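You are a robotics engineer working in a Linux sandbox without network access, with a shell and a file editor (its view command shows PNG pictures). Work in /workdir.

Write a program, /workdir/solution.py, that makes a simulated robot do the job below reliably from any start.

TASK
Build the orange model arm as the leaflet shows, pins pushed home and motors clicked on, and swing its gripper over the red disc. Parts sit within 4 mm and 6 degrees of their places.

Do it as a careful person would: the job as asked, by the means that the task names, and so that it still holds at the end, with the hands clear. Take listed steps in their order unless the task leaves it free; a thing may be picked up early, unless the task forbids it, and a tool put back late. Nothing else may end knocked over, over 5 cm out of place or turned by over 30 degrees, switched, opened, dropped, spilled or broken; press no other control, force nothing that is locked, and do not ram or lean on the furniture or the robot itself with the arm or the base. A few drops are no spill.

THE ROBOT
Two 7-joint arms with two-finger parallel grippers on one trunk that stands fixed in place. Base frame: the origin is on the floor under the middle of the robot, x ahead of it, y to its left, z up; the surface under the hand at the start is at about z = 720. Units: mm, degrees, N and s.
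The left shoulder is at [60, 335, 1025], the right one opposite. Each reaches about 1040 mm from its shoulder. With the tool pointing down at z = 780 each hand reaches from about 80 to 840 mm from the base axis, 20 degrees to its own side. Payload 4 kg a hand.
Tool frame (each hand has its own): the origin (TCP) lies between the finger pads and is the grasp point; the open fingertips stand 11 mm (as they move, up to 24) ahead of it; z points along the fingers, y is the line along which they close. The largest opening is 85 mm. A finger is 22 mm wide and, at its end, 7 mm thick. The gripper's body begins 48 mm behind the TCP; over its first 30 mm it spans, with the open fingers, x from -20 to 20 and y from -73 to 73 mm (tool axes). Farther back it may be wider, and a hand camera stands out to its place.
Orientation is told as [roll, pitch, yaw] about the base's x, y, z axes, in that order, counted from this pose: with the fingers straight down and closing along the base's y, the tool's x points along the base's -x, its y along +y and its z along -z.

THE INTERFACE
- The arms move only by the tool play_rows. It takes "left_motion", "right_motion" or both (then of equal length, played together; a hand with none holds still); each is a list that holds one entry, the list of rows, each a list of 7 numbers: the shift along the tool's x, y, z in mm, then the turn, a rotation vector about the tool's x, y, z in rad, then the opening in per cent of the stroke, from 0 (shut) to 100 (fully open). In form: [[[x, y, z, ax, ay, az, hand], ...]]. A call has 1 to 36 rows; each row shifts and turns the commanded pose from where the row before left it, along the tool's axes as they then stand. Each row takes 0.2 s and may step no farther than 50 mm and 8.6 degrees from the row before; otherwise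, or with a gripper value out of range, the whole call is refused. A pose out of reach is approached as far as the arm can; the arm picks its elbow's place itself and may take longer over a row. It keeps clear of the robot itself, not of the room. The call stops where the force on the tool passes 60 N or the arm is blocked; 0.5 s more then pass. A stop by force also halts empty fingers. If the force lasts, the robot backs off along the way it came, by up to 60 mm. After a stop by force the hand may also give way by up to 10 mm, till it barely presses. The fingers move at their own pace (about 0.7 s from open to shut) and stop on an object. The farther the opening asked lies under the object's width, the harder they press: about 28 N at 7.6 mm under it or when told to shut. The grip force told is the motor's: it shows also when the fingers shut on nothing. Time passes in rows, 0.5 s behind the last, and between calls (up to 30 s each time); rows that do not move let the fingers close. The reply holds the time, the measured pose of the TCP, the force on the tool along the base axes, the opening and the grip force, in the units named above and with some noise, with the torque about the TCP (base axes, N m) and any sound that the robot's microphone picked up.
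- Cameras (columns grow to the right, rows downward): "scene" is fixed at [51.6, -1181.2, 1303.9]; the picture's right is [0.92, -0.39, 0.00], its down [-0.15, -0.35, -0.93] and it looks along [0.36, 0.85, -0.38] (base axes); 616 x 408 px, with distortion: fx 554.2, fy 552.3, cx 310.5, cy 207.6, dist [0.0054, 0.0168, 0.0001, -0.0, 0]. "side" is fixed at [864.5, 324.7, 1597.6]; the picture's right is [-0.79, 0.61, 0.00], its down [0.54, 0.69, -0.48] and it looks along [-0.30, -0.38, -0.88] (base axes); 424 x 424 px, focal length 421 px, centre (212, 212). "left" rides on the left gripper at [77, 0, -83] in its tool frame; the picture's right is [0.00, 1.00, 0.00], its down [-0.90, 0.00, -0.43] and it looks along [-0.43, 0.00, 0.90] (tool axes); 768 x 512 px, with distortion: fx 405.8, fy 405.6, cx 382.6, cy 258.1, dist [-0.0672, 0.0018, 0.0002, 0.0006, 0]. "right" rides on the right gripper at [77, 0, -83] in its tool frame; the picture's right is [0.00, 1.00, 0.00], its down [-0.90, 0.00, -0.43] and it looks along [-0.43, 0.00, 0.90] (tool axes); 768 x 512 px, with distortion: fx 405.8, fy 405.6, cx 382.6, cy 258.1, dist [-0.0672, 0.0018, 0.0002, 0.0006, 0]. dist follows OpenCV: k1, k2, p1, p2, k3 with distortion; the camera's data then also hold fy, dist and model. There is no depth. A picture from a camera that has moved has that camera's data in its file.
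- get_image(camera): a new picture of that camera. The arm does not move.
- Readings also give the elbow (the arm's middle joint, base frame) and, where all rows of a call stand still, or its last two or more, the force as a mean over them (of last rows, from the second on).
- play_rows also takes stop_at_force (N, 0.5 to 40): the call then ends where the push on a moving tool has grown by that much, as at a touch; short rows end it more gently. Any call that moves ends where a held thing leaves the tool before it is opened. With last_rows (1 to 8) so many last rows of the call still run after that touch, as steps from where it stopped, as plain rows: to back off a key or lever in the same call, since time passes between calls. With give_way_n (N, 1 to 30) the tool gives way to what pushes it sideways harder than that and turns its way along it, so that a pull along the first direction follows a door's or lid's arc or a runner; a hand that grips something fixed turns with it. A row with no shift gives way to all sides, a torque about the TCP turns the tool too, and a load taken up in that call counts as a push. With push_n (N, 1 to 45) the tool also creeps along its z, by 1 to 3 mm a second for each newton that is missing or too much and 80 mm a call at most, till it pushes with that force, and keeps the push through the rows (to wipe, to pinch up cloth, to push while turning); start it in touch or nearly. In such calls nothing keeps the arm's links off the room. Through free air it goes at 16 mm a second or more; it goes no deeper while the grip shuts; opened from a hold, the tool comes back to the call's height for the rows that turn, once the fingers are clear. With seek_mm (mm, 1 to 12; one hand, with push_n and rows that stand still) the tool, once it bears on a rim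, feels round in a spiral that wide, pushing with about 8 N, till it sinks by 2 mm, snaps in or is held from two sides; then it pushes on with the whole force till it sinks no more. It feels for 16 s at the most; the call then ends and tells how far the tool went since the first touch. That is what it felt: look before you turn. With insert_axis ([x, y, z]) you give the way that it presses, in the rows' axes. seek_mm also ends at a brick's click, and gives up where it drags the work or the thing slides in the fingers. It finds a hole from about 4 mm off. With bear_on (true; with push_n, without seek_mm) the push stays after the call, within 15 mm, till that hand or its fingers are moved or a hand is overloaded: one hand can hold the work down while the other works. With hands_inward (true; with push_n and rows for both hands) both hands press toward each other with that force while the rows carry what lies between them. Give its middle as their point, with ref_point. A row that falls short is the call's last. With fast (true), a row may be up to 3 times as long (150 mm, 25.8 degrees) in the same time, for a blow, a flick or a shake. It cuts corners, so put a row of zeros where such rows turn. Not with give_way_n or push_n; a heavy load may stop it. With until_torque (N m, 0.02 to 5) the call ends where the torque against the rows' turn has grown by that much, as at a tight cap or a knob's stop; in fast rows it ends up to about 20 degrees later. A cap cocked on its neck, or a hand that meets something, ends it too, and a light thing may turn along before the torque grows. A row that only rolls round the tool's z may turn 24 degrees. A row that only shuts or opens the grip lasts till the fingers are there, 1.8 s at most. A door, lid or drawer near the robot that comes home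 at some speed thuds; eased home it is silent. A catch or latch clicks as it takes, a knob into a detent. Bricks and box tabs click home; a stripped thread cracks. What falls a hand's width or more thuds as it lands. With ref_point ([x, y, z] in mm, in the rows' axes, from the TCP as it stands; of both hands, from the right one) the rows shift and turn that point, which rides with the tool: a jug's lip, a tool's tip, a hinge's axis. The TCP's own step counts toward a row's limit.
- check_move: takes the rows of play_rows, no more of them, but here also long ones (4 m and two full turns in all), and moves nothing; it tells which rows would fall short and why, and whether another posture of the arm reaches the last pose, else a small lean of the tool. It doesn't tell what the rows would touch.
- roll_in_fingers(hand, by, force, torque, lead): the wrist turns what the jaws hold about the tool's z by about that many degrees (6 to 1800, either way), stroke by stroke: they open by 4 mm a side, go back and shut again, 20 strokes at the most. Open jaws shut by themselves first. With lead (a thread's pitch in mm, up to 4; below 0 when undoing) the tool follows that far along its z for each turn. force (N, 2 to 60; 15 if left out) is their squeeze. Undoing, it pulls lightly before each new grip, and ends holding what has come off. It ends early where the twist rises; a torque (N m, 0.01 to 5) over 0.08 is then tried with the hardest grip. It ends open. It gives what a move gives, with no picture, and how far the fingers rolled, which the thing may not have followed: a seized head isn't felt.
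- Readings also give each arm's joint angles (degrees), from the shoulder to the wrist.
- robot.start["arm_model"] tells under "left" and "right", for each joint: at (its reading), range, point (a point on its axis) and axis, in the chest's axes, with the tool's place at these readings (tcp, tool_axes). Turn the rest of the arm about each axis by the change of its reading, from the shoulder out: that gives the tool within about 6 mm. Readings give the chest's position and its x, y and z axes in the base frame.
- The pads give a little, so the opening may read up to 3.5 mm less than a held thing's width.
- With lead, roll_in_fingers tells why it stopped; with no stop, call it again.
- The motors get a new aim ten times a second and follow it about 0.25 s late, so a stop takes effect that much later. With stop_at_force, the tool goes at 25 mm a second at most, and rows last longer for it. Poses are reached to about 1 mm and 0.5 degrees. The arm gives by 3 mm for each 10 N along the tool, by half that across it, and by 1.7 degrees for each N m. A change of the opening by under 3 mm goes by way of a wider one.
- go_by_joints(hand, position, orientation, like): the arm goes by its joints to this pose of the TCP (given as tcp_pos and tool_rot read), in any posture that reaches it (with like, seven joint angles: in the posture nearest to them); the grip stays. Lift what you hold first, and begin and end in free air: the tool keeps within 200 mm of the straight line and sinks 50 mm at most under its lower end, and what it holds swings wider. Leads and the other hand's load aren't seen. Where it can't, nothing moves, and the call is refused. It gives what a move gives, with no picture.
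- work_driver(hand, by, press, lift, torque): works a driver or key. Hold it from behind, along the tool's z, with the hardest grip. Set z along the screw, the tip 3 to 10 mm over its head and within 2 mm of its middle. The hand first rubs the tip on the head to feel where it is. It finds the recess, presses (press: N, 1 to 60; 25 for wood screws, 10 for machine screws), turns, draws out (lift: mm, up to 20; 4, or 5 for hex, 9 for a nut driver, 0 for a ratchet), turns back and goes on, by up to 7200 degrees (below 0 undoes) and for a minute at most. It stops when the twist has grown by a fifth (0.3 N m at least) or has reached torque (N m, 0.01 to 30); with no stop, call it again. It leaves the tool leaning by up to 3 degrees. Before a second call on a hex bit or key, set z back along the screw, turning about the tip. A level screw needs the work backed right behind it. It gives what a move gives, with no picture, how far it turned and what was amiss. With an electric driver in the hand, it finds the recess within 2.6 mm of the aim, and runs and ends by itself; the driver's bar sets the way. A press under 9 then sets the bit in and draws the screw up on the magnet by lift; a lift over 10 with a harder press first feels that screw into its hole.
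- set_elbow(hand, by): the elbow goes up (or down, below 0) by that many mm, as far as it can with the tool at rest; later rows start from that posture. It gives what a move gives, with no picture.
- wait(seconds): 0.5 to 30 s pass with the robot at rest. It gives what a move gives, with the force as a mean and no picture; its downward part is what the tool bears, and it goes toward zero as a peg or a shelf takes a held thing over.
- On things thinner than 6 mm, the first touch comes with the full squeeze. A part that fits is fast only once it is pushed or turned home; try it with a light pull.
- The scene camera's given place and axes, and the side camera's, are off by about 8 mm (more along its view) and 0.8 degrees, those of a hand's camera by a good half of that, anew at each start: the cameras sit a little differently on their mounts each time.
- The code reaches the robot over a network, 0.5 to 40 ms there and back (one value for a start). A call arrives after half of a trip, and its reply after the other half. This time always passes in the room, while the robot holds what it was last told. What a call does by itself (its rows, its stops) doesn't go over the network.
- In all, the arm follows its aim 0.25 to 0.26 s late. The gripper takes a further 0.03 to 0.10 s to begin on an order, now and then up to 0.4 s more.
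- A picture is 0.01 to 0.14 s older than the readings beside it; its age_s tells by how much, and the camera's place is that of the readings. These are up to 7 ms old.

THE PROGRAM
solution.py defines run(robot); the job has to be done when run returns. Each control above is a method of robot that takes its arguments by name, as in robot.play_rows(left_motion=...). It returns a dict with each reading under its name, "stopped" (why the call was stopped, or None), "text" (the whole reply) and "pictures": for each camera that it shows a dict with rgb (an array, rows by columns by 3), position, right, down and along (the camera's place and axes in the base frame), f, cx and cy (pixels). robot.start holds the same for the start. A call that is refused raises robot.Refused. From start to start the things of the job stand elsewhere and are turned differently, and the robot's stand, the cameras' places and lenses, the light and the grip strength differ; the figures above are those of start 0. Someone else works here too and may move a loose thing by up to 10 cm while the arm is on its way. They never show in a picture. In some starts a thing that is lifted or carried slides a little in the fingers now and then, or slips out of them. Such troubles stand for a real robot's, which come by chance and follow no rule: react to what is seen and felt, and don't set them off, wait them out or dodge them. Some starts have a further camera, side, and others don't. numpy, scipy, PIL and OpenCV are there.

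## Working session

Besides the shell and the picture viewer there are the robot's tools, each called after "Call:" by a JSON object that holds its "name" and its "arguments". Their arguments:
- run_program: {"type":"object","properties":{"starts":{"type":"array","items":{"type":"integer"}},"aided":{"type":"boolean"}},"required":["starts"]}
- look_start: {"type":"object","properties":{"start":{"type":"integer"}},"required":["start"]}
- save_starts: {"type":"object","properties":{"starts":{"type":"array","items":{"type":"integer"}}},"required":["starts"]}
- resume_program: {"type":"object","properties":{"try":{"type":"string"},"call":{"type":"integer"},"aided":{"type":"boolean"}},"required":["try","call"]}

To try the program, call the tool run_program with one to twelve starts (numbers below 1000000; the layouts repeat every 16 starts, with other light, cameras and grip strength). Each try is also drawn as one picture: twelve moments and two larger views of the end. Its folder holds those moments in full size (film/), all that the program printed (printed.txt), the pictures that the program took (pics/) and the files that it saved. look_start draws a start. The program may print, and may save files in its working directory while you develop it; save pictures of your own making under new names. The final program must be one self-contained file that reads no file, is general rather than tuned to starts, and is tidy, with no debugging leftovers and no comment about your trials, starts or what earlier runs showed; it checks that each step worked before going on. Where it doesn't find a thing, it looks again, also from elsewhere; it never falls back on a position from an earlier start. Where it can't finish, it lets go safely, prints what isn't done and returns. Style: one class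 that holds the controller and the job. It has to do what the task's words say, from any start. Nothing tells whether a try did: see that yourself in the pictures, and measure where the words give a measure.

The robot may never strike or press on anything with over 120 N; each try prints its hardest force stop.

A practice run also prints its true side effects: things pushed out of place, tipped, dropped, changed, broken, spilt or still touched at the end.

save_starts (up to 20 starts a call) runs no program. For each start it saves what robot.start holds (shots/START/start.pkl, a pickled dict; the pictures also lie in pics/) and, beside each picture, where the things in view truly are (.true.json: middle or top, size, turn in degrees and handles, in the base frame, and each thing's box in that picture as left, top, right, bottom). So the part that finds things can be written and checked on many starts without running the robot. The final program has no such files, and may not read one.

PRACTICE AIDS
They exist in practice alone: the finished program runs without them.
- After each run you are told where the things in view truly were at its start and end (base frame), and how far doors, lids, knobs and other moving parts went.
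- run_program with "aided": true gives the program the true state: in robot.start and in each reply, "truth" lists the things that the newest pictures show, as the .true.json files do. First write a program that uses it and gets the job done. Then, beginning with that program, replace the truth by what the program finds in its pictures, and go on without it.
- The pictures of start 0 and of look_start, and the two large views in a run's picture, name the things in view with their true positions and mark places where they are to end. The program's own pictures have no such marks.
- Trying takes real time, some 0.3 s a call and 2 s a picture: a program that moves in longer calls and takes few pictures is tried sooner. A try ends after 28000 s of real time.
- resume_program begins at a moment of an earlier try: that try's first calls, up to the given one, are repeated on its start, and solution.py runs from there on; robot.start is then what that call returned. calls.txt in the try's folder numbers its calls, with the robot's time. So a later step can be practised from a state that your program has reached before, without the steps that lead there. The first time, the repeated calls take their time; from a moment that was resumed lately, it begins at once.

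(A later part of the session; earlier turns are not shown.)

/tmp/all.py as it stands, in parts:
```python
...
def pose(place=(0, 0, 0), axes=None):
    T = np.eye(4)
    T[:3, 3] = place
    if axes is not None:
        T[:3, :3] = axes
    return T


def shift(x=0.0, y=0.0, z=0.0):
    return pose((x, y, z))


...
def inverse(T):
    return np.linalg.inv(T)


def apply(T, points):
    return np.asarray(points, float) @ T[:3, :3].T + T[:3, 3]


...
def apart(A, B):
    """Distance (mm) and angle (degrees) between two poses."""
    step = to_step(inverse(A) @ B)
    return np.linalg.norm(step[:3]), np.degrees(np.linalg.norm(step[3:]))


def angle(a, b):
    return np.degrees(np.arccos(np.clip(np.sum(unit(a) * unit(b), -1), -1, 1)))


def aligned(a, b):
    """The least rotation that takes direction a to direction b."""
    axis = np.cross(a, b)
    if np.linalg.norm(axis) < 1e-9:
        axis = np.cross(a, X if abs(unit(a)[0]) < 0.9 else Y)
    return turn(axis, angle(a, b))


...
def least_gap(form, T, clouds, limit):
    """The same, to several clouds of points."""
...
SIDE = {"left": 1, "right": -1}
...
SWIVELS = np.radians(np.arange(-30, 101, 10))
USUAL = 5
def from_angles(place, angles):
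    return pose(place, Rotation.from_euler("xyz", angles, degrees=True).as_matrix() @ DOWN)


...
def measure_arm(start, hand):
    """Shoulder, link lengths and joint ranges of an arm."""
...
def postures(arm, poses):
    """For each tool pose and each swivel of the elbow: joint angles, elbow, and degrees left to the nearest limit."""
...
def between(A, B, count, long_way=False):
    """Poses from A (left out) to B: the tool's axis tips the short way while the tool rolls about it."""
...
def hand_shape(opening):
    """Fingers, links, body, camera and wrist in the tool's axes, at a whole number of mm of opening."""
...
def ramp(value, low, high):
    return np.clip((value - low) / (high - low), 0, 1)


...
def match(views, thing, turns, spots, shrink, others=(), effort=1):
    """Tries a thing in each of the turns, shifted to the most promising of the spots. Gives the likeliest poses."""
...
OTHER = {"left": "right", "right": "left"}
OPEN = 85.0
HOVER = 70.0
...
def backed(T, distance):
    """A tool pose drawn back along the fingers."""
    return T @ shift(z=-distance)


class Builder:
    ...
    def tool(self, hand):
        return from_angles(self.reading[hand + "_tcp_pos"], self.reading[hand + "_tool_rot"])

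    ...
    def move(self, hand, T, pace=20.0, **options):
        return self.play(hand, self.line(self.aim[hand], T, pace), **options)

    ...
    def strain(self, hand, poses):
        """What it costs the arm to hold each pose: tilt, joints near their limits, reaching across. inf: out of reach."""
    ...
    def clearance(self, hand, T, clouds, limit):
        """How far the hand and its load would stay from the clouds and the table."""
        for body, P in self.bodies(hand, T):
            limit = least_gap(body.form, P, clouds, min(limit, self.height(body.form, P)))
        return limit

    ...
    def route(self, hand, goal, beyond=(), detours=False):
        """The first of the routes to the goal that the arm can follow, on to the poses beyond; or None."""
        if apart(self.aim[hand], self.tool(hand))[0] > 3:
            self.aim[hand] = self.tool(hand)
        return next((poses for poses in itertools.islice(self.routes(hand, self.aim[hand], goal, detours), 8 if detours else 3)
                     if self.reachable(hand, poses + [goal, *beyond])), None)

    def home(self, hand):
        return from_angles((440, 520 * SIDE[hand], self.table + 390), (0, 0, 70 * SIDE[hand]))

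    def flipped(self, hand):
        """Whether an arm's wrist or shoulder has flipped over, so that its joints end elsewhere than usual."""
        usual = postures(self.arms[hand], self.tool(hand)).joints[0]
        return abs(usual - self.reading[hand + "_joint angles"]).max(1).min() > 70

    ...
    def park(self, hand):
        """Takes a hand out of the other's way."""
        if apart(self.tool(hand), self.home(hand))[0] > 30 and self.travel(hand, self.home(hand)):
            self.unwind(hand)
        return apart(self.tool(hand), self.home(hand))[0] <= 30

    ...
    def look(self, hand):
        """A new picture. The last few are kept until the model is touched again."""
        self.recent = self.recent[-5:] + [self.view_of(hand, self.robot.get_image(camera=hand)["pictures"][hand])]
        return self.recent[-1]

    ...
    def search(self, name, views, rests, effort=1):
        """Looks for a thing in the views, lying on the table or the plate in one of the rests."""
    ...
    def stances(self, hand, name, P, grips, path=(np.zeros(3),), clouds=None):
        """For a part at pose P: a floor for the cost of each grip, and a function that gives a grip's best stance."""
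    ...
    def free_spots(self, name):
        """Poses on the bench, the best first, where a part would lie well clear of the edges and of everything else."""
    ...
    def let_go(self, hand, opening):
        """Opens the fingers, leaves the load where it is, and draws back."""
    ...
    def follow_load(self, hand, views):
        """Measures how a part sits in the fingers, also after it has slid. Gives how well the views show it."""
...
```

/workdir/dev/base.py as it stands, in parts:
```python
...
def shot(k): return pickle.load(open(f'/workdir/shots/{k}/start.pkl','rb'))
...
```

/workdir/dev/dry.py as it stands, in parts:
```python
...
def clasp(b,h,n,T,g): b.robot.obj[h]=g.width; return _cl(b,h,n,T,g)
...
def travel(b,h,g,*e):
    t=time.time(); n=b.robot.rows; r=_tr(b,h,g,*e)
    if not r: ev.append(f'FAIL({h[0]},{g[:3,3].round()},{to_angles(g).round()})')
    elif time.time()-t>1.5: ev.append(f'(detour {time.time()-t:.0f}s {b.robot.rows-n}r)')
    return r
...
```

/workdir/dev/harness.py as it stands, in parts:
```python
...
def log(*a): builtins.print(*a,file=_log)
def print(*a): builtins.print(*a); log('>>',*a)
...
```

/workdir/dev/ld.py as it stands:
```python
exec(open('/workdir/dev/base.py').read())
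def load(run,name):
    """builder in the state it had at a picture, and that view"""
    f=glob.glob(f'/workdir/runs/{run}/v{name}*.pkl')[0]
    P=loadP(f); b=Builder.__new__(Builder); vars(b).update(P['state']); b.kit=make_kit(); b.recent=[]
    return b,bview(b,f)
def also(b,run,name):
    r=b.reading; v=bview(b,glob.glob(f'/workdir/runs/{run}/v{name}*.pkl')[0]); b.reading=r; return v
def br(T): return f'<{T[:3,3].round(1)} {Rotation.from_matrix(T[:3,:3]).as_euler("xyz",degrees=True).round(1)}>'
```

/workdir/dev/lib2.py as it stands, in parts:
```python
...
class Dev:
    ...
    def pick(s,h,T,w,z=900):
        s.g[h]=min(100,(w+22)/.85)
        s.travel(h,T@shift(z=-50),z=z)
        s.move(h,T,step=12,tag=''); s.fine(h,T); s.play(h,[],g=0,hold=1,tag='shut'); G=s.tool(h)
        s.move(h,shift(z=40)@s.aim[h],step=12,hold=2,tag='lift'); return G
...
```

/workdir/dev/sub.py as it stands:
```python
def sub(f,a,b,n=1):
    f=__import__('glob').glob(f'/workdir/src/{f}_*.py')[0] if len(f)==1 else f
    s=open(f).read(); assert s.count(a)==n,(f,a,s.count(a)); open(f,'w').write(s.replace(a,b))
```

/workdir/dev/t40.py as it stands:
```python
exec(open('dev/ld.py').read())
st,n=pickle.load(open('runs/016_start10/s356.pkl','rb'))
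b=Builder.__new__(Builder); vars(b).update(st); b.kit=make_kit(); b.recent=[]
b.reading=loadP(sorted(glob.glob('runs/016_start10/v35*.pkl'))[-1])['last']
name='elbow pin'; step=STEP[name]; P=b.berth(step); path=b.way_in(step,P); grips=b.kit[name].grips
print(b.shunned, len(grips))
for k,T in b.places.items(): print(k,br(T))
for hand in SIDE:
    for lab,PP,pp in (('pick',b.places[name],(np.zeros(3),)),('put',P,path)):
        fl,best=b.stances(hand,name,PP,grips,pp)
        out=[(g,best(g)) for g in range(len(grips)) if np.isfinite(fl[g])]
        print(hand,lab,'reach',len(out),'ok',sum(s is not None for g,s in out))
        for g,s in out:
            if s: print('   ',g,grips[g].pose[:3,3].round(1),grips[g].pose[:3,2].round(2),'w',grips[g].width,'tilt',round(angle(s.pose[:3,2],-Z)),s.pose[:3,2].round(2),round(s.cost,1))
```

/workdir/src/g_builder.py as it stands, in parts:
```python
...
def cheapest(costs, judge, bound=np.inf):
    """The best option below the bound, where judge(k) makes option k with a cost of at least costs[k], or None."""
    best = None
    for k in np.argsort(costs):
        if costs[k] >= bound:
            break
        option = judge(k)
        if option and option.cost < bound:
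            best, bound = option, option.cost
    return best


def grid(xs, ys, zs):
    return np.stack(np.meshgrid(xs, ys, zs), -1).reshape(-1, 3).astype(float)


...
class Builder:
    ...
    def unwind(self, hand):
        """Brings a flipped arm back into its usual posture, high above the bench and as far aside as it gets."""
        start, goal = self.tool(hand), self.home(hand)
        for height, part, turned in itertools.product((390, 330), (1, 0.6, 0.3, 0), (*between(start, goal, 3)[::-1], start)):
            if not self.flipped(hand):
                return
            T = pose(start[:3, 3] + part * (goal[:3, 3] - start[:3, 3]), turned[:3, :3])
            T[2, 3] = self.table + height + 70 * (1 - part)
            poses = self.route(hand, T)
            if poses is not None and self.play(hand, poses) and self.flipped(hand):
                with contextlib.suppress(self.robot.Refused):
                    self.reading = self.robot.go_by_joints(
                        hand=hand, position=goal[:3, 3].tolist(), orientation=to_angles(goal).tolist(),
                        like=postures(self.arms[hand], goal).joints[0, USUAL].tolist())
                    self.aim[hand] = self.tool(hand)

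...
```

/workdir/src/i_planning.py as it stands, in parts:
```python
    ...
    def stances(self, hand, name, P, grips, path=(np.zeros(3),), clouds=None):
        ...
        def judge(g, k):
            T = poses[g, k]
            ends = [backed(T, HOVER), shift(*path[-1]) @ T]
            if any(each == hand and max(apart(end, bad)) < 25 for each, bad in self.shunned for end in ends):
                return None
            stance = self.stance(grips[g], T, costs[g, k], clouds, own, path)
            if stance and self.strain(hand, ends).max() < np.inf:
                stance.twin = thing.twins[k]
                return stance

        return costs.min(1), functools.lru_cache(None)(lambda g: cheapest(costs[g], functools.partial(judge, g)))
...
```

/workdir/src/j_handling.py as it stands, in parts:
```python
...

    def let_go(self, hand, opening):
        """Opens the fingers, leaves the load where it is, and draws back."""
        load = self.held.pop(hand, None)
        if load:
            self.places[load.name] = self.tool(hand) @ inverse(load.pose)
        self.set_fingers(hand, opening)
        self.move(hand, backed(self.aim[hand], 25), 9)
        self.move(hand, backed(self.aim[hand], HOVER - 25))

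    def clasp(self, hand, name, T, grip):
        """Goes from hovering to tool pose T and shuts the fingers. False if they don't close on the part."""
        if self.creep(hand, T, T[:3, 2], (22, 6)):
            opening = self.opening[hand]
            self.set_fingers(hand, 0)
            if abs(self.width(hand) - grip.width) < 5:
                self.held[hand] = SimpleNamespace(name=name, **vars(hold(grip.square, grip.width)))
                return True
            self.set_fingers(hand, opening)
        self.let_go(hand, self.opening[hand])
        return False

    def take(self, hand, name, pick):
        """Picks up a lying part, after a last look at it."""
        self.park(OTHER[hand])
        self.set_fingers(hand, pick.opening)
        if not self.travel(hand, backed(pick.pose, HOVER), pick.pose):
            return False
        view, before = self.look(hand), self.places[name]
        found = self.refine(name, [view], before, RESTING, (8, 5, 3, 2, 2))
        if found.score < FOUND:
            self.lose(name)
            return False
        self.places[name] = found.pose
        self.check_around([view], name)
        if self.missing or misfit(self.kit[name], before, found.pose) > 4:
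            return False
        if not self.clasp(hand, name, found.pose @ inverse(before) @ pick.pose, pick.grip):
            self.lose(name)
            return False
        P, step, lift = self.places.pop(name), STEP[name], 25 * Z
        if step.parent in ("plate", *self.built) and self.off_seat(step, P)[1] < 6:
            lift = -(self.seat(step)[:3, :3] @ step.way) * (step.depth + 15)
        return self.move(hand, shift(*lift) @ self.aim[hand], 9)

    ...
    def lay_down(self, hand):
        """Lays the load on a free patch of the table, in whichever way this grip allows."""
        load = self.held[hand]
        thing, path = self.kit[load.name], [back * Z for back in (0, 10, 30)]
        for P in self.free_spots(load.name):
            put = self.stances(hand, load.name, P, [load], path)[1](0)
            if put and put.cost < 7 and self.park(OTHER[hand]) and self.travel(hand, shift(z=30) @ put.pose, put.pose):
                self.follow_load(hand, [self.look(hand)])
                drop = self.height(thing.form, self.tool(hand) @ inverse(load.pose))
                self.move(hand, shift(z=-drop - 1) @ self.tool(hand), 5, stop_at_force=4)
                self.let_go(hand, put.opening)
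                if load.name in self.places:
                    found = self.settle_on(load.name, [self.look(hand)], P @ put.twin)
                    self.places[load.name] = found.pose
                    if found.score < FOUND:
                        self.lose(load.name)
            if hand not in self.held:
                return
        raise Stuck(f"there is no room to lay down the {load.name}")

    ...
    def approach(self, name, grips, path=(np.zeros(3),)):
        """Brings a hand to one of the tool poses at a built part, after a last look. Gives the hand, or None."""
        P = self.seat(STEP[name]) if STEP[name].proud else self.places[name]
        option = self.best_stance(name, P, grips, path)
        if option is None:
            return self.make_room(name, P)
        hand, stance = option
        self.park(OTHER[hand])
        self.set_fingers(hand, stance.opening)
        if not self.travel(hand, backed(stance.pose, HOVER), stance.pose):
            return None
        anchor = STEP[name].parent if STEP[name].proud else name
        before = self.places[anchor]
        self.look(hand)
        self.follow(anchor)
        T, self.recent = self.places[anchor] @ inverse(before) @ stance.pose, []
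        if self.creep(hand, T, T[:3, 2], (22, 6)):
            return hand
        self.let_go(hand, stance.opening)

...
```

```bash
cd /workdir; sed -n 345,395p runs/016_start9/log.txt | cut -c1-420; echo ...; sed -n 1015,1035p runs/016_start9/log.txt | cut -c1-300
```

```text
assemble( lower arm ) @189
    plan_passing( lower arm left ) = {hand=left pick={grip={pose=<[ 1.  14.6 -3.4] [-50.8 -68.8 138.9]> width=31.10 cost=0.00 spares=[20 13 7] square=<[ 1.  14.6 -3.4] [-50.8 -68.8 138.9]>} pose=<[689.3  42.6 750.3] [178.7 -11.9 -30.2]> opening=51.10 cost=0.37 twin=<[0. 0. 0.] [0. 0. 0.]>} taken={pose=<[-3.4  0.  35.7] [180.  15.   0.]> width=27.60 cost=0.00 spares=[20 13 7] square=<[-3.4  0.  35.7] [180.  15.   0.]>
    plan_passing( lower arm right ) = None cpu 0.1
  plan( lower arm <[577.3  12.2 847.2] [  -0.1    0.4 -114.8]> ) = {hand=left pick={grip={pose=<[ 1.  14.6 -3.4] [-50.8 -68.8 138.9]> width=31.10 cost=0.00 spares=[20 13 7] square=<[ 1.  14.6 -3.4] [-50.8 -68.8 138.9]>} pose=<[689.3  42.6 750.3] [178.7 -11.9 -30.2]> opening=51.10 cost=0.37 twin=<[0. 0. 0.] [0. 0. 0.]>} taken={pose=<[-3.4  0.  35.7] [180.  15.   0.]> width=27.60 cost=0.00 spares=[20 13 7] square=<[-3.
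  take( left lower arm {grip={pose=<[ 1.  14.6 -3.4] [-50.8 -68.8 138.9]> width=31.10 cost=0.00 spares=[20 13 7] square=<[ 1.  14.6 -3.4] [-50.8 -68.8 138.9]>} pose=<[689.3  42.6 750.3] [178.7 -11.9 -30.2]> opening=51.10 cost=0.37 twin=<[0. 0. 0.] [0. 0. 0.]>} ) @189
     #191 317s/3.8 r 14  [440.1, -521.6, 1109.1] [0.1, 0.5, -69.9] F [0.1, 0.3, -0.5] w 78.4 0.1 J [-30  16  -3  76   0  88 136]
     #192 318s/1.6 l 2  [438.5, 519.4, 1107.4] [0.0, 0.2, 70.0] F [0.08, -0.12, -0.09] w 51.7 0.0 J [-38  16 -15  77   4  88 133]
     #194 322s/4.4 l 17  [679.9, 52.3, 818.5] [1.2, 11.7, 150.1] F [0.0, 0.3, -0.6] w 51.7 0.1 J [22 54 -1 64 -2 50  8]
     pic v195l
     refine lower arm 0.87 1.00 <[691.9  40.7 735.6] [92.1  0.7 75.8]> d [-0. -0.  0.] [ 0. -0.  0.]
     #196 325s/3.1 l 5 {'stop_at_force': 6} [685.6, 45.7, 771.5] [1.5, 12.0, 149.7] F [-0.1, 0.2, -0.7] w 51.7 0.0 J [22 59 -1 64 -2 46  9]
     #197 326s/1.6 l 2 {'stop_at_force': 6} [688.3, 43.0, 756.5] [1.5, 12.0, 149.7] F [0.3, -0.1, 0.3] w 51.7 0.1 J [22 60 -1 63 -2 45  9]
     #198 327s/1.2 l 1 {'stop_at_force': 6} [688.5, 42.2, 749.5] [1.1, 11.9, 150.1] F [0.0, 0.0, 0.1] w 51.7 0.1 J [23 61 -1 63 -2 44  8]
     #199 328s/1.0 l 1 {'stop_at_force': 6} [689.6, 43.1, 751.0] [1.2, 11.9, 149.6] F [0.0, 0.8, 0.6] w 51.7 0.1 J [23 61 -1 63 -2 44  9]
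     #200 328s/0.9 l 1 {'stop_at_force': 6} [689.5, 43.1, 750.8] [1.2, 11.9, 149.6] F [-0.7, -0.1, -0.3] w 51.7 0.2 J [23 61 -1 63 -2 44  9]
     #201 330s/1.8 l 2  [689.4, 42.5, 750.9] [1.6, 11.9, 150.1] F [0.27, -0.13, 0.47] w 30.3 29.9 J [22 61 -1 63 -3 44  9]
     #202 331s/1.8 l 3  [689.9, 41.8, 776.0] [1.6, 11.9, 150.1] F [-0.1, -0.2, -1.5] w 30.3 29.4 J [23 59 -1 62 -2 47  8]
  =take True cpu 0.5
  plan_passing( lower arm left ) = {hand=left pick={grip={name=lower arm pose=<[ 1.  14.6 -3.4] [-50.8 -68.8 138.9]> width=31.10 cost=0.00 spares=[20 13 7] square=<[ 1.  14.6 -3.4] [-50.8 -68.8 138.9]>} cost=0} taken={pose=<[-3.4  0.  35.7] [180.  15.   0.]> width=27.60 cost=0.00 spares=[20 13 7] square=<[-3.4  0.  35.7] [180.  15.   0.]>} opening=43.60 meeting=<[481.6 -70.8 855.3] [ 52.3 -11.5  17.7]> cost=4.80} cpu
  pass_over( left {hand=left pick={grip={name=lower arm pose=<[ 1.  14.6 -3.4] [-50.8 -68.8 138.9]> width=31.10 cost=0.00 spares=[20 13 7] square=<[ 1.  14.6 -3.4] [-50.8 -68.8 138.9]>} cost=0} taken={pose=<[-3.4  0.  35.7] [180.  15.   0.]> width=27.60 cost=0.00 spares=[20 13 7] square=<[-3.4  0.  35.7] [180.  15.   0.]>} opening=43.60 meeting=<[481.6 -70.8 855.3] [ 52.3 -11.5  17.7]> cost=4.80} ) @202
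     #203 333s/2.7 r 2  [440.4, -521.4, 1109.0] [0.0, 0.5, -69.9] F [-0.05, -0.07, -0.06] w 43.9 0.0 J [-29  16  -3  76   0  88 136]
     #205 341s/9.9 l 29  [478.0, -60.4, 865.8] [-29.2, 43.8, 73.1] F [0.7, -0.2, -1.2] w 30.5 30.0 J [  2  45 -36 121  32 -20  41]
     pic v206l
    follow_load( left [v206l] ) @206
       refine lower arm 0.89 0.89 <[482.7 -71.5 855.7] [ 52.8 -10.9  18.5]> d [ 0.1 -0.8 -0.1] [0.6 0.5 0.2]
    =follow_load 0.89 cpu 0.1
     #208 344s/5.4 r 15  [512.3, -149.3, 919.9] [-52.1, 1.7, -149.7] F [-0.6, 0.0, 1.1] w 43.9 0.0 J [ -4  50   0  77 -42  88  49]
     pic v209r
     refine lower arm 0.82 0.80 <[484.3 -72.2 856.6] [51.9 -9.9 19.2]> d [ 0.9 -0.   1. ] [-0.8  1.2 -0.2]
     #210 347s/3.9 r 5 {'stop_at_force': 6} [494.7, -116.6, 892.2] [-50.6, 0.8, -148.8] F [0.2, -0.5, -0.2] w 43.9 0.1 J [  0  50  -1  82 -42  82  50]
     #211 348s/1.6 r 2 {'stop_at_force': 6} [488.9, -105.0, 881.2] [-50.8, 0.1, -148.8] F [-0.1, -0.2, 0.4] w 43.9 0.1 J [  1  50  -2  83 -42  80  50]
     #212 349s/1.2 r 1 {'stop_at_force': 6} [486.5, -100.5, 877.7] [-50.6, 0.8, -149.3] F [-0.8, -0.2, 0.4] w 43.9 0.1 J [  1  50  -2  84 -43  78  50]
     #213 350s/2.2 r 2  [486.7, -100.8, 877.7] [-50.5, 0.8, -149.3] F [0.25, -0.37, 0.1] w 28.2 29.5 J [  1  50  -2  84 -43  78  50]
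     #214 352s/1.8 l 2  [478.4, -60.5, 866.2] [-29.1, 43.7, 73.1] F [-0.2, -0.31, 0.1] w 43.5 0.0 J [  2  45 -36 121  32 -20  40]
     #215 353s/1.8 l 3  [471.7, -42.6, 882.0] [-29.2, 43.7, 73.1] F [0.4, 0.3, 0.1] w 43.5 0.0 J [ -3  42 -39 123  34 -18  39]
     #216 354s/2.3 l 3  [457.9, -9.7, 909.5] [-29.2, 43.7, 73.1] F [0.3, -0.3, -0.5] w 43.5 0.1 J [-13  39 -47 126  39 -15  36]
     check: left hand would fall short: row 15, 16, 17, 18, 19, 20, 21, 22, 23, 24, 25 (row 15: joint 5, 7 at its end (1 is at the shoulder); short by 5.0 mm and 11.0 degrees; another posture of the arm reaches the last pose)
     check: left hand would fall short: row 14, 15, 16, 17, 18, 19, 20, 21, 22, 23, 24, 25 (row 14: joint 5, 7 at its end (1 is at the shoulder); short by 1.0 mm and 3.0 degrees; another posture of the arm reaches the last pose)
     check: left hand would fall short: row 15, 16, 17, 18, 19, 20, 21, 22, 23, 24, 25, 26 (row 15: joint 5, 7 at its end (1 is at the shoulder); short by 5.0 mm and 8.0 degrees; another posture of the arm reaches the last pose)
     check: left hand would fall short: row 15, 16, 17, 18, 19, 20, 21, 22, 23, 24, 25 (row 15: joint 5, 7 at its end (1 is at the shoulder); short by 5.0 mm and 11.0 degrees; another posture of the arm reaches the last pose)
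     check: left hand would fall short: row 14, 15, 16, 17, 18, 19, 20, 21, 22, 23, 24, 25 (row 14: joint 5, 7 at its end (1 is at the shoulder); short by 1.0 mm and 3.0 degrees; another posture of the arm reaches the last pose)
     check: left hand would fall short: row 15, 16, 17, 18, 19, 20, 21, 22, 23, 24, 25, 26 (row 15: joint 5, 7 at its end (1 is at the shoulder); short by 5.0 mm and 8.0 degrees; another posture of the arm reaches the last pose)
     check: left hand would fall short: row 15, 16, 17, 18, 19, 20, 21, 22, 23, 24, 25 (row 15: joint 5, 7 at its end (1 is at the shoulder); short by 5.0 mm and 11.0 degrees; another posture of the arm reaches the last pose)
     check: left hand would fall short: row 14, 15, 16, 17, 18, 19, 20, 21, 22, 23, 24, 25 (row 14: joint 5, 7 at its end (1 is at the shoulder); short by 1.0 mm and 3.0 degrees; another posture of the arm reaches the last pose)
     check: left hand would fall short: row 15, 16, 17, 18, 19, 20, 21, 22, 23, 24, 25, 26 (row 15: joint 5, 7 at its end (1 is at the shoulder); short by 5.0 mm and 8.0 degrees; another posture of the arm reaches the last pose)
     check: left hand would fall short: row 15, 16, 17, 18, 19, 20, 21, 22, 23, 24, 25 (row 15: joint 5, 7 at its end (1 is at the shoulder); short by 5.0 mm and 11.0 degrees; another posture of the arm reaches the last pose)
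     check: left hand would fall short: row 14, 15, 16, 17, 18, 19, 20, 21, 22, 23, 24, 25 (row 14: joint 5, 7 at its end (1 is at the shoulder); short by 1.0 mm and 3.0 degrees; another posture of the arm reaches the last pose)
     check: left hand would fall short: row 15, 16, 17, 18, 19, 20, 21, 22, 23, 24, 25, 26 (row 15: joint 5, 7 at its end (1 is at the shoulder); short by 5.0 mm and 8.0 degrees; another posture of the arm reaches the last pose)
     check: left hand would fall short: row 18, 19, 20, 21, 22, 23, 24, 25, 26, 27, 28 (row 18: joint 5, 7 at its end (1 is at the shoulder); short by 4.0 mm and 3.0 degrees; another posture of the arm reaches the last pose)
     check: left hand would fall short: row 15, 16, 17, 18, 19, 20, 21, 22, 23, 24, 25 (row 15: joint 5, 7 at its end (1 is at the shoulder); short by 5.0 mm and 11.0 degrees; another posture of the arm reaches the last pose)
     check: left hand would fall short: row 14, 15, 16, 17, 18, 19, 20, 21, 22, 23, 24, 25 (row 14: joint 5, 7 at its end (1 is at the shoulder); short by 1.0 mm and 3.0 degrees; another posture of the arm reaches the last pose)
...
     check: left hand would fall short: row 22, 23, 24, 25, 26, 27, 28, 29, 30, 31, 32, 33 (row 22: joint 5, 7 at its end (1 is at the shoulder); short by 5.0 mm and 9.0 degrees; another posture of the arm reaches the last pose)
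     check: left hand would fall short: row 22, 23, 24, 25, 26, 27, 28, 29, 30, 31, 32, 33 (row 22: joint 5, 7 at its end (1 is at the shoulder); short by 10.0 mm and 15.0 degrees; another posture of the arm reaches the last pose)
     check: left hand would fall short: row 21, 22, 23, 24, 25, 26, 27, 28, 29, 30 (row 21: joint 5, 7 at its end (1 is at the shoulder); short by 2.0 mm and 4.0 degrees; another posture of the arm reaches the last pose)
     check: left hand would fall short: row 22, 23, 24, 25, 26, 27, 28, 29, 30, 31 (row 22: joint 5, 7 at its end (1 is at the shoulder); short by 9.0 mm and 16.0 degrees; another posture of the arm reaches the last pose)
     check: left hand would fall short: row 22, 23, 24, 25, 26, 27, 28, 29, 30, 31, 32 (row 22: joint 5, 7 at its end (1 is at the shoulder); short by 5.0 mm and 8.0 degrees; another posture of the arm reaches the last pose)
     check: left hand would fall short: row 21, 22, 23, 24, 25, 26, 27, 28 (row 21: joint 5, 7 at its end (1 is at the shoulder); short by 2.0 mm and 4.0 degrees; another posture of the arm reaches the last pose)
     check: left hand would fall short: row 21, 22, 23, 24, 25, 26, 27, 28, 29 (row 21: joint 5, 7 at its end (1 is at the shoulder); short by 2.0 mm and 4.0 degrees; another posture of the arm reaches the last pose)
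     check: left hand would fall short: row 22, 23, 24, 25, 26, 27, 28, 29, 30 (row 22: joint 5, 7 at its end (1 is at the shoulder); short by 9.0 mm and 16.0 degrees; another posture of the arm reaches the last pose)
     check: left hand would fall short: row 15, 16, 17, 18, 19, 20, 21, 22, 23, 24, 25 (row 15: joint 5, 7 at its end (1 is at the shoulder); short by 5.0 mm and 11.0 degrees; another posture of the arm reaches the last pose)
     check: left hand would fall short: row 14, 15, 16, 17, 18, 19, 20, 21, 22, 23, 24, 25 (row 14: joint 5, 7 at its end (1 is at the shoulder); short by 1.0 mm and 3.0 degrees; another posture of the arm reaches the last pose)
     check: left hand would fall short: row 15, 16, 17, 18, 19, 20, 21, 22, 23, 24, 25, 26 (row 15: joint 5, 7 at its end (1 is at the shoulder); short by 5.0 mm and 8.0 degrees; another posture of the arm reaches the last pose)
     check: left hand would fall short: row 15, 16, 17, 18, 19, 20, 21, 22, 23, 24, 25, 26 (row 15: joint 5, 7 at its end (1 is at the shoulder); short by 10.0 mm and 13.0 degrees; another posture of the arm reaches the last pose)
     #844 454s/6.1 l 23  [440.6, 519.3, 1110.7] [0.2, 0.3, 70.2] F [-0.3, 1.1, 0.0] w 43.5 0.0 J [-69  43 -95  75  44 105  96]
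     #846 459s/6.2 r 25  [579.8, 13.3, 938.4] [-0.1, -15.5, 65.1] F [-0.6, 0.0, -0.8] w 28.2 29.3 J [  50   43   41   74  -42   65 -119]
    line_up( lower arm right ) @846
       pic v847r
      look_at( [577.4  12.4 819.7] 230 ) @847
         #849 465s/5.9 l 21  [487.4, 27.7, 907.7] [-29.1, -27.5, 30.7] F [0.0, 0.4, 0.4] w 43.5 0.2 J [ 14  30 -40 122 100  34  23]
         #850 466s/2.9 l 2  [487.5, 27.8, 907.6] [-29.1, -27.5, 30.7] F [0.09, 0.02, -0.15] w 85.0 0.2 J [ 14  30 -40 122 100  34  23]
         pic v851l
      =look_at [v851l] cpu 0.9
```

```bash
cd /workdir; cat > dev/t41.py <<'E'
exec(open('dev/base.py').read())
import re
arms={h:measure_arm(shot(0),h) for h in SIDE}
rows=[]
for f in sorted(glob.glob('runs/01[5-9]_start*/log.txt')+glob.glob('runs/02*_start*/log.txt')):
    prev={'l':None,'r':None}; ctx=''
    for l in open(f):
        m=re.match(r'\s*(\w+)\(',l)
        if m and m[1] in('take','pass_over','look_at','insert','approach','lay_down'): ctx=l.strip()[:40]
        m=re.search(r'#(\d+) \S+ ([lr]) (\d+) .*?(\[[-\d., ]+\]) (\[[-\d., ]+\]) F.* J \[([-\d ]+)\]',l)
        if not m: continue
        h={'l':'left','r':'right'}[m[2]]; T=from_angles(eval(m[4]),eval(m[5])); J=np.array(m[6].split(),float)
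        p=postures(arms[h],T); U=J.copy()
        if U[5]<0: U[5]*=-1; U[4]-=180*np.sign(U[4]); U[6]-=180*np.sign(U[6])
        k=abs(p.joints[0][:,:4]-U[:4]).max(1).argmin(); sw=np.degrees(SWIVELS[k])
        fl=J[5]<0 or J[1]<0
        if int(m[3])>6: rows.append((sw,angle(T[:3,2],-Z),*J))
        if fl!=bool(prev[m[2]]) : print(f[5:-8],m[1],h[0],'FLIP' if fl else 'back',T[:3,3].round(),T[:3,2].round(2),J.astype(int),'sw',round(sw),'usual',p.joints[0,USUAL].round().astype(int),ctx)
        prev[m[2]]=fl
R=np.array(rows); print(len(R)); 
for lo,hi in((0,10),(10,25),(25,45),(45,70),(70,130)):
    s=R[(R[:,1]>=lo)&(R[:,1]<hi),0]; print(lo,hi,len(s),np.percentile(s,[0,5,25,50,75,95,100]).round() if len(s) else '')
E
python3 dev/t41.py
```

```text
016_start0 234 l FLIP [597. 218. 803.] [ 0.62 -0.02 -0.79] [ 31  41  20 124   6 -20 -22] sw -10 usual [  -3   44  -30  123  130   35 -134] take( left shoulder pin {grip={pose=<[ 1
016_start0 244 l back [497.  55. 812.] [ 0.03 -0.55 -0.84] [-13  50 -41 106  -3  21  11] sw 30 usual [ -5  45 -29 107 -30  24  34] insert( shoulder pin left {grip={name=sh
016_start1 226 l FLIP [584.  18. 882.] [ 0.66 -0.38 -0.65] [ 56  39  35 121  32 -30 137] sw -20 usual [  9  39 -32 119 147  31  41] look_at( [677.5 -37.3 819.3] 230 ) @224
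016_start1 230 l back [ 441.  520. 1109.] [-0.   -0.01 -1.  ] [-64  26 -61  75  22  92 116] sw 30 usual [-58  20 -48  77  14  90 122] look_at( [677.5 -37.3 819.3] 230 ) @224
016_start1 430 l FLIP [525. -96. 982.] [ 0.57 -0.57 -0.59] [ 55  26  20 115  39 -18 103] sw -10 usual [ 13  30 -39 114 136  20  19] look_at( [ 610.7 -165.9  923.5] 230 ) @4
016_start1 434 l back [ 439.  518. 1110.] [ 0.  0. -1.] [-70  33 -80  76  33  96 106] sw 40 usual [-60  19 -49  78  14  89 122] look_at( [ 610.7 -165.9  923.5] 230 ) @4
016_start10 245 l FLIP [479. -30. 882.] [ 0.66 -0.38 -0.65] [ 72  35  33 130   3 -28 155] sw -20 usual [ 24  37 -34 128 134  44  38] look_at( [576.1 -87.  819.4] 230 ) @243
016_start10 249 l back [ 439.  520. 1108.] [ 0. -0. -1.] [-47  17 -29  77   8  88 129] sw 10 usual [-60  19 -49  78  14  89 122] look_at( [576.1 -87.  819.4] 230 ) @243
016_start10 264 l FLIP [595. 116. 801.] [ 0.65  0.01 -0.76] [ 52  46  27 117 -21 -13 -17] sw -20 usual [  14   47  -28  115  115   42 -136] take( left shoulder pin {grip={pose=<[ 1
016_start10 274 l back [496. -48. 811.] [ 0.04 -0.54 -0.84] [  8  48 -29 100 -22  20  16] sw 20 usual [  9  47 -28 100 -25  20  18] insert( shoulder pin left {grip={name=sh
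016_start10 317 l FLIP [489. -12. 979.] [ 0.56 -0.58 -0.6 ] [  3  23 -38 128  -7 -19 165] sw 10 usual [ -4  25 -49 128 157  20   2] look_at( [580.8 -81.9 922.2] 230 ) @315
016_start10 321 l back [ 437.  519. 1112.] [ 0. -0. -1.] [-60  21 -51  76  16  90 121] sw 20 usual [-60  19 -50  78  14  90 122] look_at( [580.8 -81.9 922.2] 230 ) @315
016_start11 249 l FLIP [647. 218. 803.] [ 0.63  0.   -0.77] [ 29  44  19 115   2 -15 -22] sw -10 usual [  -2   46  -28  114  124   32 -129] take( left shoulder pin {grip={pose=<[ 1
016_start11 259 l back [544.  52. 814.] [ 0.05 -0.55 -0.83] [-12  53 -41  98   0  26   6] sw 30 usual [ -4  48 -27  99 -26  28  27] insert( shoulder pin left {grip={name=sh
016_start11 306 l FLIP [ 443.  518. 1111.] [ 0.  0. -1.] [ 10  19  53  78 165 -90 -28] sw -20 usual [-58  20 -48  77  14  90 122] look_at( [629.5  17.  921.3] 230 ) @300
016_start11 309 l back [ 440.  520. 1110.] [-0.  0. -1.] [-56  20 -45  76  14  89 123] sw 20 usual [-59  19 -49  77  15  90 122] look_at( [629.5  17.  921.3] 230 ) @300
016_start13 225 l FLIP [481. 119. 847.] [ 0.3  -0.64 -0.71] [-40  60 -66 128 -64 -13 -32] sw 50 usual [ -20   40  -32  129 -107   20    3] pass_over( left {hand=left pick={grip={n
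016_start13 236 l back [459. 165. 896.] [ 0.3  -0.64 -0.71] [-44  38 -52 130 -65  14 -34] sw 30 usual [-35  31 -40 131 -78  22 -24] pass_over( left {hand=left pick={grip={n
016_start13 243 l FLIP [532.  67. 885.] [ 0.66 -0.38 -0.65] [ 51  33  30 134  24 -37 151] sw -20 usual [  3  35 -35 132 154  37  34] look_at( [627.9  12.8 819.2] 230 ) @241
016_start13 247 l back [ 439.  521. 1110.] [ 0.   -0.01 -1.  ] [-69  31 -74  75  29  95 110] sw 40 usual [-59  20 -48  77  14  90 122] look_at( [627.9  12.8 819.2] 230 ) @241
016_start13 261 l FLIP [647. 220. 804.] [ 0.63 -0.01 -0.77] [ 28  44  19 116   8 -16 -24] sw -10 usual [  -3   46  -28  115  126   32 -127] take( left shoulder pin {grip={pose=<[ 1
016_start13 269 l back [549.  54. 814.] [ 0.02 -0.55 -0.84] [-12  54 -41  95   0  29  10] sw 30 usual [ -4  49 -27  96 -24  31  28] insert( shoulder pin left {grip={name=sh
016_start13 316 l FLIP [ 440.  521. 1111.] [ 0.  0. -1.] [ 11  20  57  78 163 -91 -26] sw -30 usual [-59  20 -48  77  14  90 122] look_at( [628.5  19.1 922.3] 230 ) @310
016_start13 321 l back [ 441.  520. 1110.] [-0.  0. -1.] [-57  21 -47  76  15  90 122] sw 20 usual [-58  20 -48  77  15  90 121] look_at( [628.5  19.1 922.3] 230 ) @310
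016_start14 315 l FLIP [538. 126. 988.] [ 0.66 -0.38 -0.65] [ 14  13  -4 129  40 -14 149] sw 0 usual [-27  21 -58 129 136  15  57] look_at( [629.5  67.2 921.6] 230 ) @313
016_start14 319 l back [ 440.  518. 1108.] [-0.  0. -1.] [-67  28 -69  76  26  93 112] sw 30 usual [-59  19 -49  78  15  89 121] look_at( [629.5  67.2 921.6] 230 ) @313
016_start5 222 l FLIP [534.  68. 883.] [ 0.66 -0.38 -0.65] [ 50  33  29 134  24 -37 152] sw -20 usual [  3  36 -35 132 155  38  33] look_at( [627.1  12.5 819.2] 230 ) @220
016_start5 226 l back [ 440.  519. 1109.] [-0.   -0.01 -1.  ] [-68  28 -70  76  26  93 112] sw 30 usual [-59  19 -49  78  14  89 122] look_at( [627.1  12.5 819.2] 230 ) @220
016_start5 239 l FLIP [647. 218. 803.] [ 0.62 -0.01 -0.78] [ 26  43  16 115   1 -14 -17] sw -10 usual [  -3   46  -28  114  123   31 -125] take( left shoulder pin {grip={pose=<[ 1
016_start5 247 l back [549.  58. 815.] [ 0.   -0.55 -0.83] [-12  54 -40  94  -4  32  14] sw 30 usual [ -4  49 -27  95 -23  33  30] insert( shoulder pin left {grip={name=sh
016_start5 289 l FLIP [536.  72. 985.] [ 0.66 -0.38 -0.65] [ 42  15  18 127  34 -13 147] sw -10 usual [-13  22 -53 126 124  21  63] look_at( [630.3  18.5 920.7] 230 ) @287
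016_start5 293 l back [ 440.  520. 1108.] [ 0.   -0.01 -1.  ] [-67  27 -66  76  24  92 114] sw 30 usual [-59  19 -49  78  14  89 122] look_at( [630.3  18.5 920.7] 230 ) @287
016_start5 426 l FLIP [472. -47. 984.] [ 0.56 -0.58 -0.59] [ 34  18  -6 127   9 -19 139] sw 0 usual [  4  25 -48 126 144  23  10] look_at( [ 561.8 -116.7  924.8] 230 ) @4
016_start5 429 l back [ 441.  520. 1110.] [ 0. -0. -1.] [-65  25 -62  75  22  92 116] sw 30 usual [-59  20 -48  77  14  90 122] look_at( [ 561.8 -116.7  924.8] 230 ) @4
016_start9 205 l FLIP [478. -60. 866.] [ 0.29 -0.72 -0.63] [  2  45 -36 121  32 -20  41] sw 20 usual [   6   42  -31  121 -142   23 -149] pass_over( left {hand=left pick={grip={n
016_start9 844 l back [ 441.  519. 1111.] [-0.01 -0.   -1.  ] [-69  43 -95  75  44 105  96] sw 60 usual [-58  20 -48  77  14  90 122] insert( lower arm right {grip={name=lowe
016_start9 866 l FLIP [598. 214. 805.] [ 0.62  0.01 -0.78] [ 20  40   1 122 -32 -22  13] sw 0 usual [  -1   44  -30  122  125   37 -136] take( left shoulder pin {grip={pose=<[ 1
016_start9 874 l back [498.  54. 814.] [ 0.03 -0.55 -0.83] [ -1  44 -22 107 -41  27  44] sw 20 usual [ -5  45 -29 107 -31  24  34] insert( shoulder pin left {grip={name=sh
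016_start9 915 l FLIP [487.  72. 984.] [ 0.66 -0.38 -0.65] [ 52  11  24 134  15 -14 163] sw -10 usual [-17  19 -62 133 123  26  59] look_at( [580.6  17.8 921.2] 230 ) @913
016_start9 919 l back [ 440.  519. 1111.] [-0. -0. -1.] [-65  26 -63  75  23  92 115] sw 30 usual [-58  20 -48  77  14  90 122] look_at( [580.6  17.8 921.2] 230 ) @913
612
0 10 344 [-30. -30. -10.   0.  20.  40.  60.]
10 25 130 [-30. -30. -20.   0.  20.  40.  50.]
25 45 102 [-30. -20.  -8.  10.  20.  40.  50.]
45 70 36 [-30. -20. -10.  10.  22.  52.  70.]
70 130 0 
```

```bash
cd /workdir; cat > /tmp/e1.py <<'E'
exec(open('dev/sub.py').read())
sub('i','''        best = None
        for spare, extra in zip(grip.spares, (0, 0.2, 0.5)):
            opening, free = min(OPEN, grip.width + spare), room
            for back in (0, 10, 22, 45, HOVER):
                if free >= 1.5:
                    free = least_gap(hand_shape(round(opening)), backed(T, back), clouds + [own], free)
            total = cost + extra + 3 * ramp(free, 8, 1.5)
            if free >= 1.5 and (best is None or total < best.cost):
                best = SimpleNamespace(grip=grip, pose=T, opening=opening, cost=total)
            if free == room:
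                break
        return best
''','''        options = []
        for spare, extra in zip(grip.spares, (0, 0.2, 0.5)):
            opening, free = min(OPEN, grip.width + spare), room
            for back, cramped in ((0, None), (10, None), (22, None), (35, 3.5), (50, 2.5), (HOVER, 0)):
                free = least_gap(hand_shape(round(opening)), backed(T, back), clouds + [own], free)
                if free < 1.5:
                    break
                if cramped is not None:
                    options.append(SimpleNamespace(grip=grip, pose=T, opening=opening, hover=back,
                                                   cost=cost + extra + cramped + 3 * ramp(free, 8, 1.5)))
            if free == room:
                break
        return min(options, key=lambda option: option.cost, default=None)
''')
sub('i','''            T = poses[g, k]
            ends = [backed(T, HOVER), shift(*path[-1]) @ T]
            if any(each == hand and max(apart(end, bad)) < 25 for each, bad in self.shunned for end in ends):
                return None
            stance = self.stance(grips[g], T, costs[g, k], clouds, own, path)
            if stance and self.strain(hand, ends).max() < np.inf:
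                stance.twin = thing.twins[k]
                return stance
''','''            stance = self.stance(grips[g], poses[g, k], costs[g, k], clouds, own, path)
            if stance:
                stance.twin, ends = thing.twins[k], [backed(stance.pose, stance.hover), shift(*path[-1]) @ stance.pose]
                shunned = any(each == hand and max(apart(end, bad)) < 25 for each, bad in self.shunned for end in ends)
                return None if shunned or np.isinf(self.strain(hand, ends).max()) else stance
''')
sub('j','''    def let_go(self, hand, opening):''','''    def let_go(self, hand, opening, back=HOVER):''')
sub('j','''backed(self.aim[hand], HOVER - 25))''','''backed(self.aim[hand], back - 25))''')
sub('j','''    def clasp(self, hand, name, T, grip):''','''    def clasp(self, hand, name, T, grip, back=HOVER):''')
sub('j','''        self.let_go(hand, self.opening[hand])
        return False''','''        self.let_go(hand, self.opening[hand], back)
        return False''')
sub('j','backed(pick.pose, HOVER), pick.pose','backed(pick.pose, pick.hover), pick.pose')
sub('j','@ pick.pose, pick.grip):','@ pick.pose, pick.grip, pick.hover):')
sub('j','''        for P in self.free_spots(load.name):
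            put = self.stances(hand, load.name, P, [load], path)[1](0)
            if put and put.cost < 7 and self.park(OTHER[hand]) and self.travel(hand, shift(z=30) @ put.pose, put.pose):
                self.follow_load(hand, [self.look(hand)])
                drop = self.height(thing.form, self.tool(hand) @ inverse(load.pose))
                self.move(hand, shift(z=-drop - 1) @ self.tool(hand), 5, stop_at_force=4)
                self.let_go(hand, put.opening)
''','''        for (lift, bound), P in itertools.product(((0, 7), (5, 9), (12, np.inf)), self.free_spots(load.name)):
            put = self.stances(hand, load.name, shift(z=lift) @ P, [load], path)[1](0)
            if put and put.cost < bound and self.park(OTHER[hand]) and self.travel(hand, shift(z=30) @ put.pose, put.pose):
                self.follow_load(hand, [self.look(hand)])
                drop = self.clearance(hand, self.tool(hand), [], np.inf)
                self.move(hand, shift(z=-drop - 1 + lift / 6) @ self.tool(hand), 5, stop_at_force=4)
                self.let_go(hand, put.opening, put.hover)
''')
sub('j','''        thing, path = self.kit[load.name], [back * Z for back in (0, 10, 30)]''','''        path = [back * Z for back in (0, 10, 30)]''')
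sub('j','''        self.let_go(hand, put.opening)
        self.look(hand)''','''        self.let_go(hand, put.opening, put.hover)
        self.look(hand)''')
sub('j','backed(stance.pose, HOVER), stance.pose','backed(stance.pose, stance.hover), stance.pose')
sub('j','self.let_go(hand, stance.opening)','self.let_go(hand, stance.opening, stance.hover)')
sub('g','''        """Brings a flipped arm back into its usual posture, high above the bench and as far aside as it gets."""
        start, goal = self.tool(hand), self.home(hand)
        for height, part, turned in itertools.product((390, 330), (1, 0.6, 0.3, 0), (*between(start, goal, 3)[::-1], start)):
            if not self.flipped(hand):
                return
            T = pose(start[:3, 3] + part * (goal[:3, 3] - start[:3, 3]), turned[:3, :3])
            T[2, 3] = self.table + height + 70 * (1 - part)
            poses = self.route(hand, T)
''','''        """Brings a flipped arm back into its usual posture, after swinging it up and aside about its shoulder."""
        start, goal, shoulder = self.tool(hand), self.home(hand), pose(self.arms[hand].shoulder)
        here, there = apply(inverse(shoulder), [start[:3, 3], goal[:3, 3]])
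        for part, rise in itertools.product((1, 0.6, 0.3, 0), (0, 50, -40)):
            if not self.flipped(hand):
                return
            toward = np.r_[(here + part * (there - here))[:2], there[2] + rise + 50 * (1 - part)]
            poses = self.route(hand, shoulder @ aligned(here, toward) @ inverse(shoulder) @ start)
''')
E
python3 /tmp/e1.py; python3 dev/t40.py | grep -A14 "pick reach"| cut -c1-120; python3 dev/dry.py 10 9
```

```text
left pick reach 78 ok 10
    60 [-19.5   0.  -10.5] [1. 0. 0.] w 22 tilt 23 [ 0.39  0.   -0.92] 6.2
    62 [-18.8   0.   -5.5] [ 0.97  0.   -0.26] w 22 tilt 8 [ 0.14 -0.01 -0.99] 3.2
    63 [-15.9   0.   -6.2] [ 0.97  0.   -0.26] w 22 tilt 8 [ 0.14 -0.01 -0.99] 3.3
    64 [-16.9   0.   -0.8] [ 0.87  0.   -0.5 ] w 22 tilt 7 [-0.12 -0.01 -0.99] 3.2
    65 [-14.3   0.   -2.3] [ 0.87  0.   -0.5 ] w 22 tilt 7 [-0.12 -0.01 -0.99] 3.4
    80 [16.9  0.  -0.7] [-0.87  0.   -0.5 ] w 22 tilt 7 [-0.12 -0.01 -0.99] 3.2
    81 [14.3  0.  -2.2] [-0.87  0.   -0.5 ] w 22 tilt 7 [-0.12 -0.01 -0.99] 3.4
    82 [18.8  0.  -5.5] [-0.97  0.   -0.26] w 22 tilt 8 [ 0.14 -0.01 -0.99] 3.2
    83 [15.9  0.  -6.2] [-0.97  0.   -0.26] w 22 tilt 8 [ 0.14 -0.01 -0.99] 3.3
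    84 [ 19.5   0.  -10.5] [-1.  0. -0.] w 22 tilt 23 [ 0.39  0.   -0.92] 6.2
left put reach 66 ok 48
    0 [  0.   0. -27.] [0. 0. 1.] w 22 tilt 90 [ 0.93 -0.38 -0.01] 6.9
    1 [  0.   0. -24.] [0. 0. 1.] w 22 tilt 90 [ 0.93 -0.38 -0.01] 7.4
    2 [ -5.2   0.  -26.3] [0.26 0.   0.97] w 22 tilt 75 [ 0.89 -0.37 -0.27] 5.8
--
right pick reach 76 ok 6
    60 [-19.5   0.  -10.5] [1. 0. 0.] w 22 tilt 23 [ 0.39  0.   -0.92] 6.5
    62 [-18.8   0.   -5.5] [ 0.97  0.   -0.26] w 22 tilt 8 [ 0.14 -0.01 -0.99] 3.5
    63 [-15.9   0.   -6.2] [ 0.97  0.   -0.26] w 22 tilt 8 [ 0.14 -0.01 -0.99] 3.7
    82 [18.8  0.  -5.5] [-0.97  0.   -0.26] w 22 tilt 8 [ 0.14 -0.01 -0.99] 3.5
    83 [15.9  0.  -6.2] [-0.97  0.   -0.26] w 22 tilt 8 [ 0.14 -0.01 -0.99] 3.7
    84 [ 19.5   0.  -10.5] [-1.  0. -0.] w 22 tilt 23 [ 0.39  0.   -0.92] 6.5
right put reach 96 ok 46
    0 [  0.   0. -27.] [0. 0. 1.] w 22 tilt 90 [ 0.93 -0.38 -0.01] 7.3
    1 [  0.   0. -24.] [0. 0. 1.] w 22 tilt 90 [ 0.93 -0.38 -0.01] 7.8
    2 [ -5.2   0.  -26.3] [0.26 0.   0.97] w 22 tilt 75 [ 0.89 -0.37 -0.27] 6.1
    3 [ -4.4   0.  -23.4] [0.26 0.   0.97] w 22 tilt 75 [ 0.92 -0.31 -0.26] 7.3
    4 [-10.    0.  -24.3] [0.5  0.   0.87] w 22 tilt 60 [ 0.84 -0.21 -0.49] 5.5
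    5 [ -8.5   0.  -21.7] [0.5  0.   0.87] w 22 tilt 60 [ 0.84 -0.21 -0.49] 6.4
    6 [-14.1   0.  -21.1] [0.71 0.   0.71] w 22 tilt 46 [ 0.71 -0.11 -0.69] 4.7
layout 10 [575. -90.] calls 4 sim 13 cpu 2: Traceback (most recent call last):
  File "/workdir/dev/dry.py", line 48, in <module> | try: b.build(); b.swing(); ev.append(f'left {b.swing_left():.1f}') | ~~~~~~~^^
  File "/tmp/all.py", line 1947, in build | self.assemble(step) | ~~~~~~~~~~~~~^^^^^^
  File "/tmp/all.py", line 1935, in assemble | ready = self.bring(step.name, P, path)
  File "/tmp/all.py", line 1645, in bring | if not self.take(plan.hand, name, plan.pick): | ~~~~~~~~~^^^^^^^^^^^^^^^^^^^^^^^^^^^^
  File "/workdir/dev/dry.py", line 27, in w | r=g(b,*a,**k); s=f(b,a,r)
  File "/tmp/all.py", line 1594, in take | if not self.clasp(hand, name, found.pose @ inverse(before) @ pick.pose, pick.grip, pick.hover): | ~~~~~~~~~~^^^^^^^^^^^^^^^^^^^^^^^^^^^^^^^^^^^^^^^^^^^^^^^^^^^^^^^^^^^^^^^^^^^^^^^^^^^^^
TypeError: clasp() takes 5 positional arguments but 6 were given
layout 9 [575.  10.] calls 3 sim 7 cpu 1: Traceback (most recent call last):
  File "/workdir/dev/dry.py", line 48, in <module> | try: b.build(); b.swing(); ev.append(f'left {b.swing_left():.1f}') | ~~~~~~~^^
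  File "/tmp/all.py", line 1947, in build | self.assemble(step) | ~~~~~~~~~~~~~^^^^^^
  File "/tmp/all.py", line 1935, in assemble | ready = self.bring(step.name, P, path)
  File "/tmp/all.py", line 1645, in bring | if not self.take(plan.hand, name, plan.pick): | ~~~~~~~~~^^^^^^^^^^^^^^^^^^^^^^^^^^^^
  File "/workdir/dev/dry.py", line 27, in w | r=g(b,*a,**k); s=f(b,a,r)
  File "/tmp/all.py", line 1594, in take | if not self.clasp(hand, name, found.pose @ inverse(before) @ pick.pose, pick.grip, pick.hover): | ~~~~~~~~~~^^^^^^^^^^^^^^^^^^^^^^^^^^^^^^^^^^^^^^^^^^^^^^^^^^^^^^^^^^^^^^^^^^^^^^^^^^^^^
TypeError: clasp() takes 5 positional arguments but 6 were given
```

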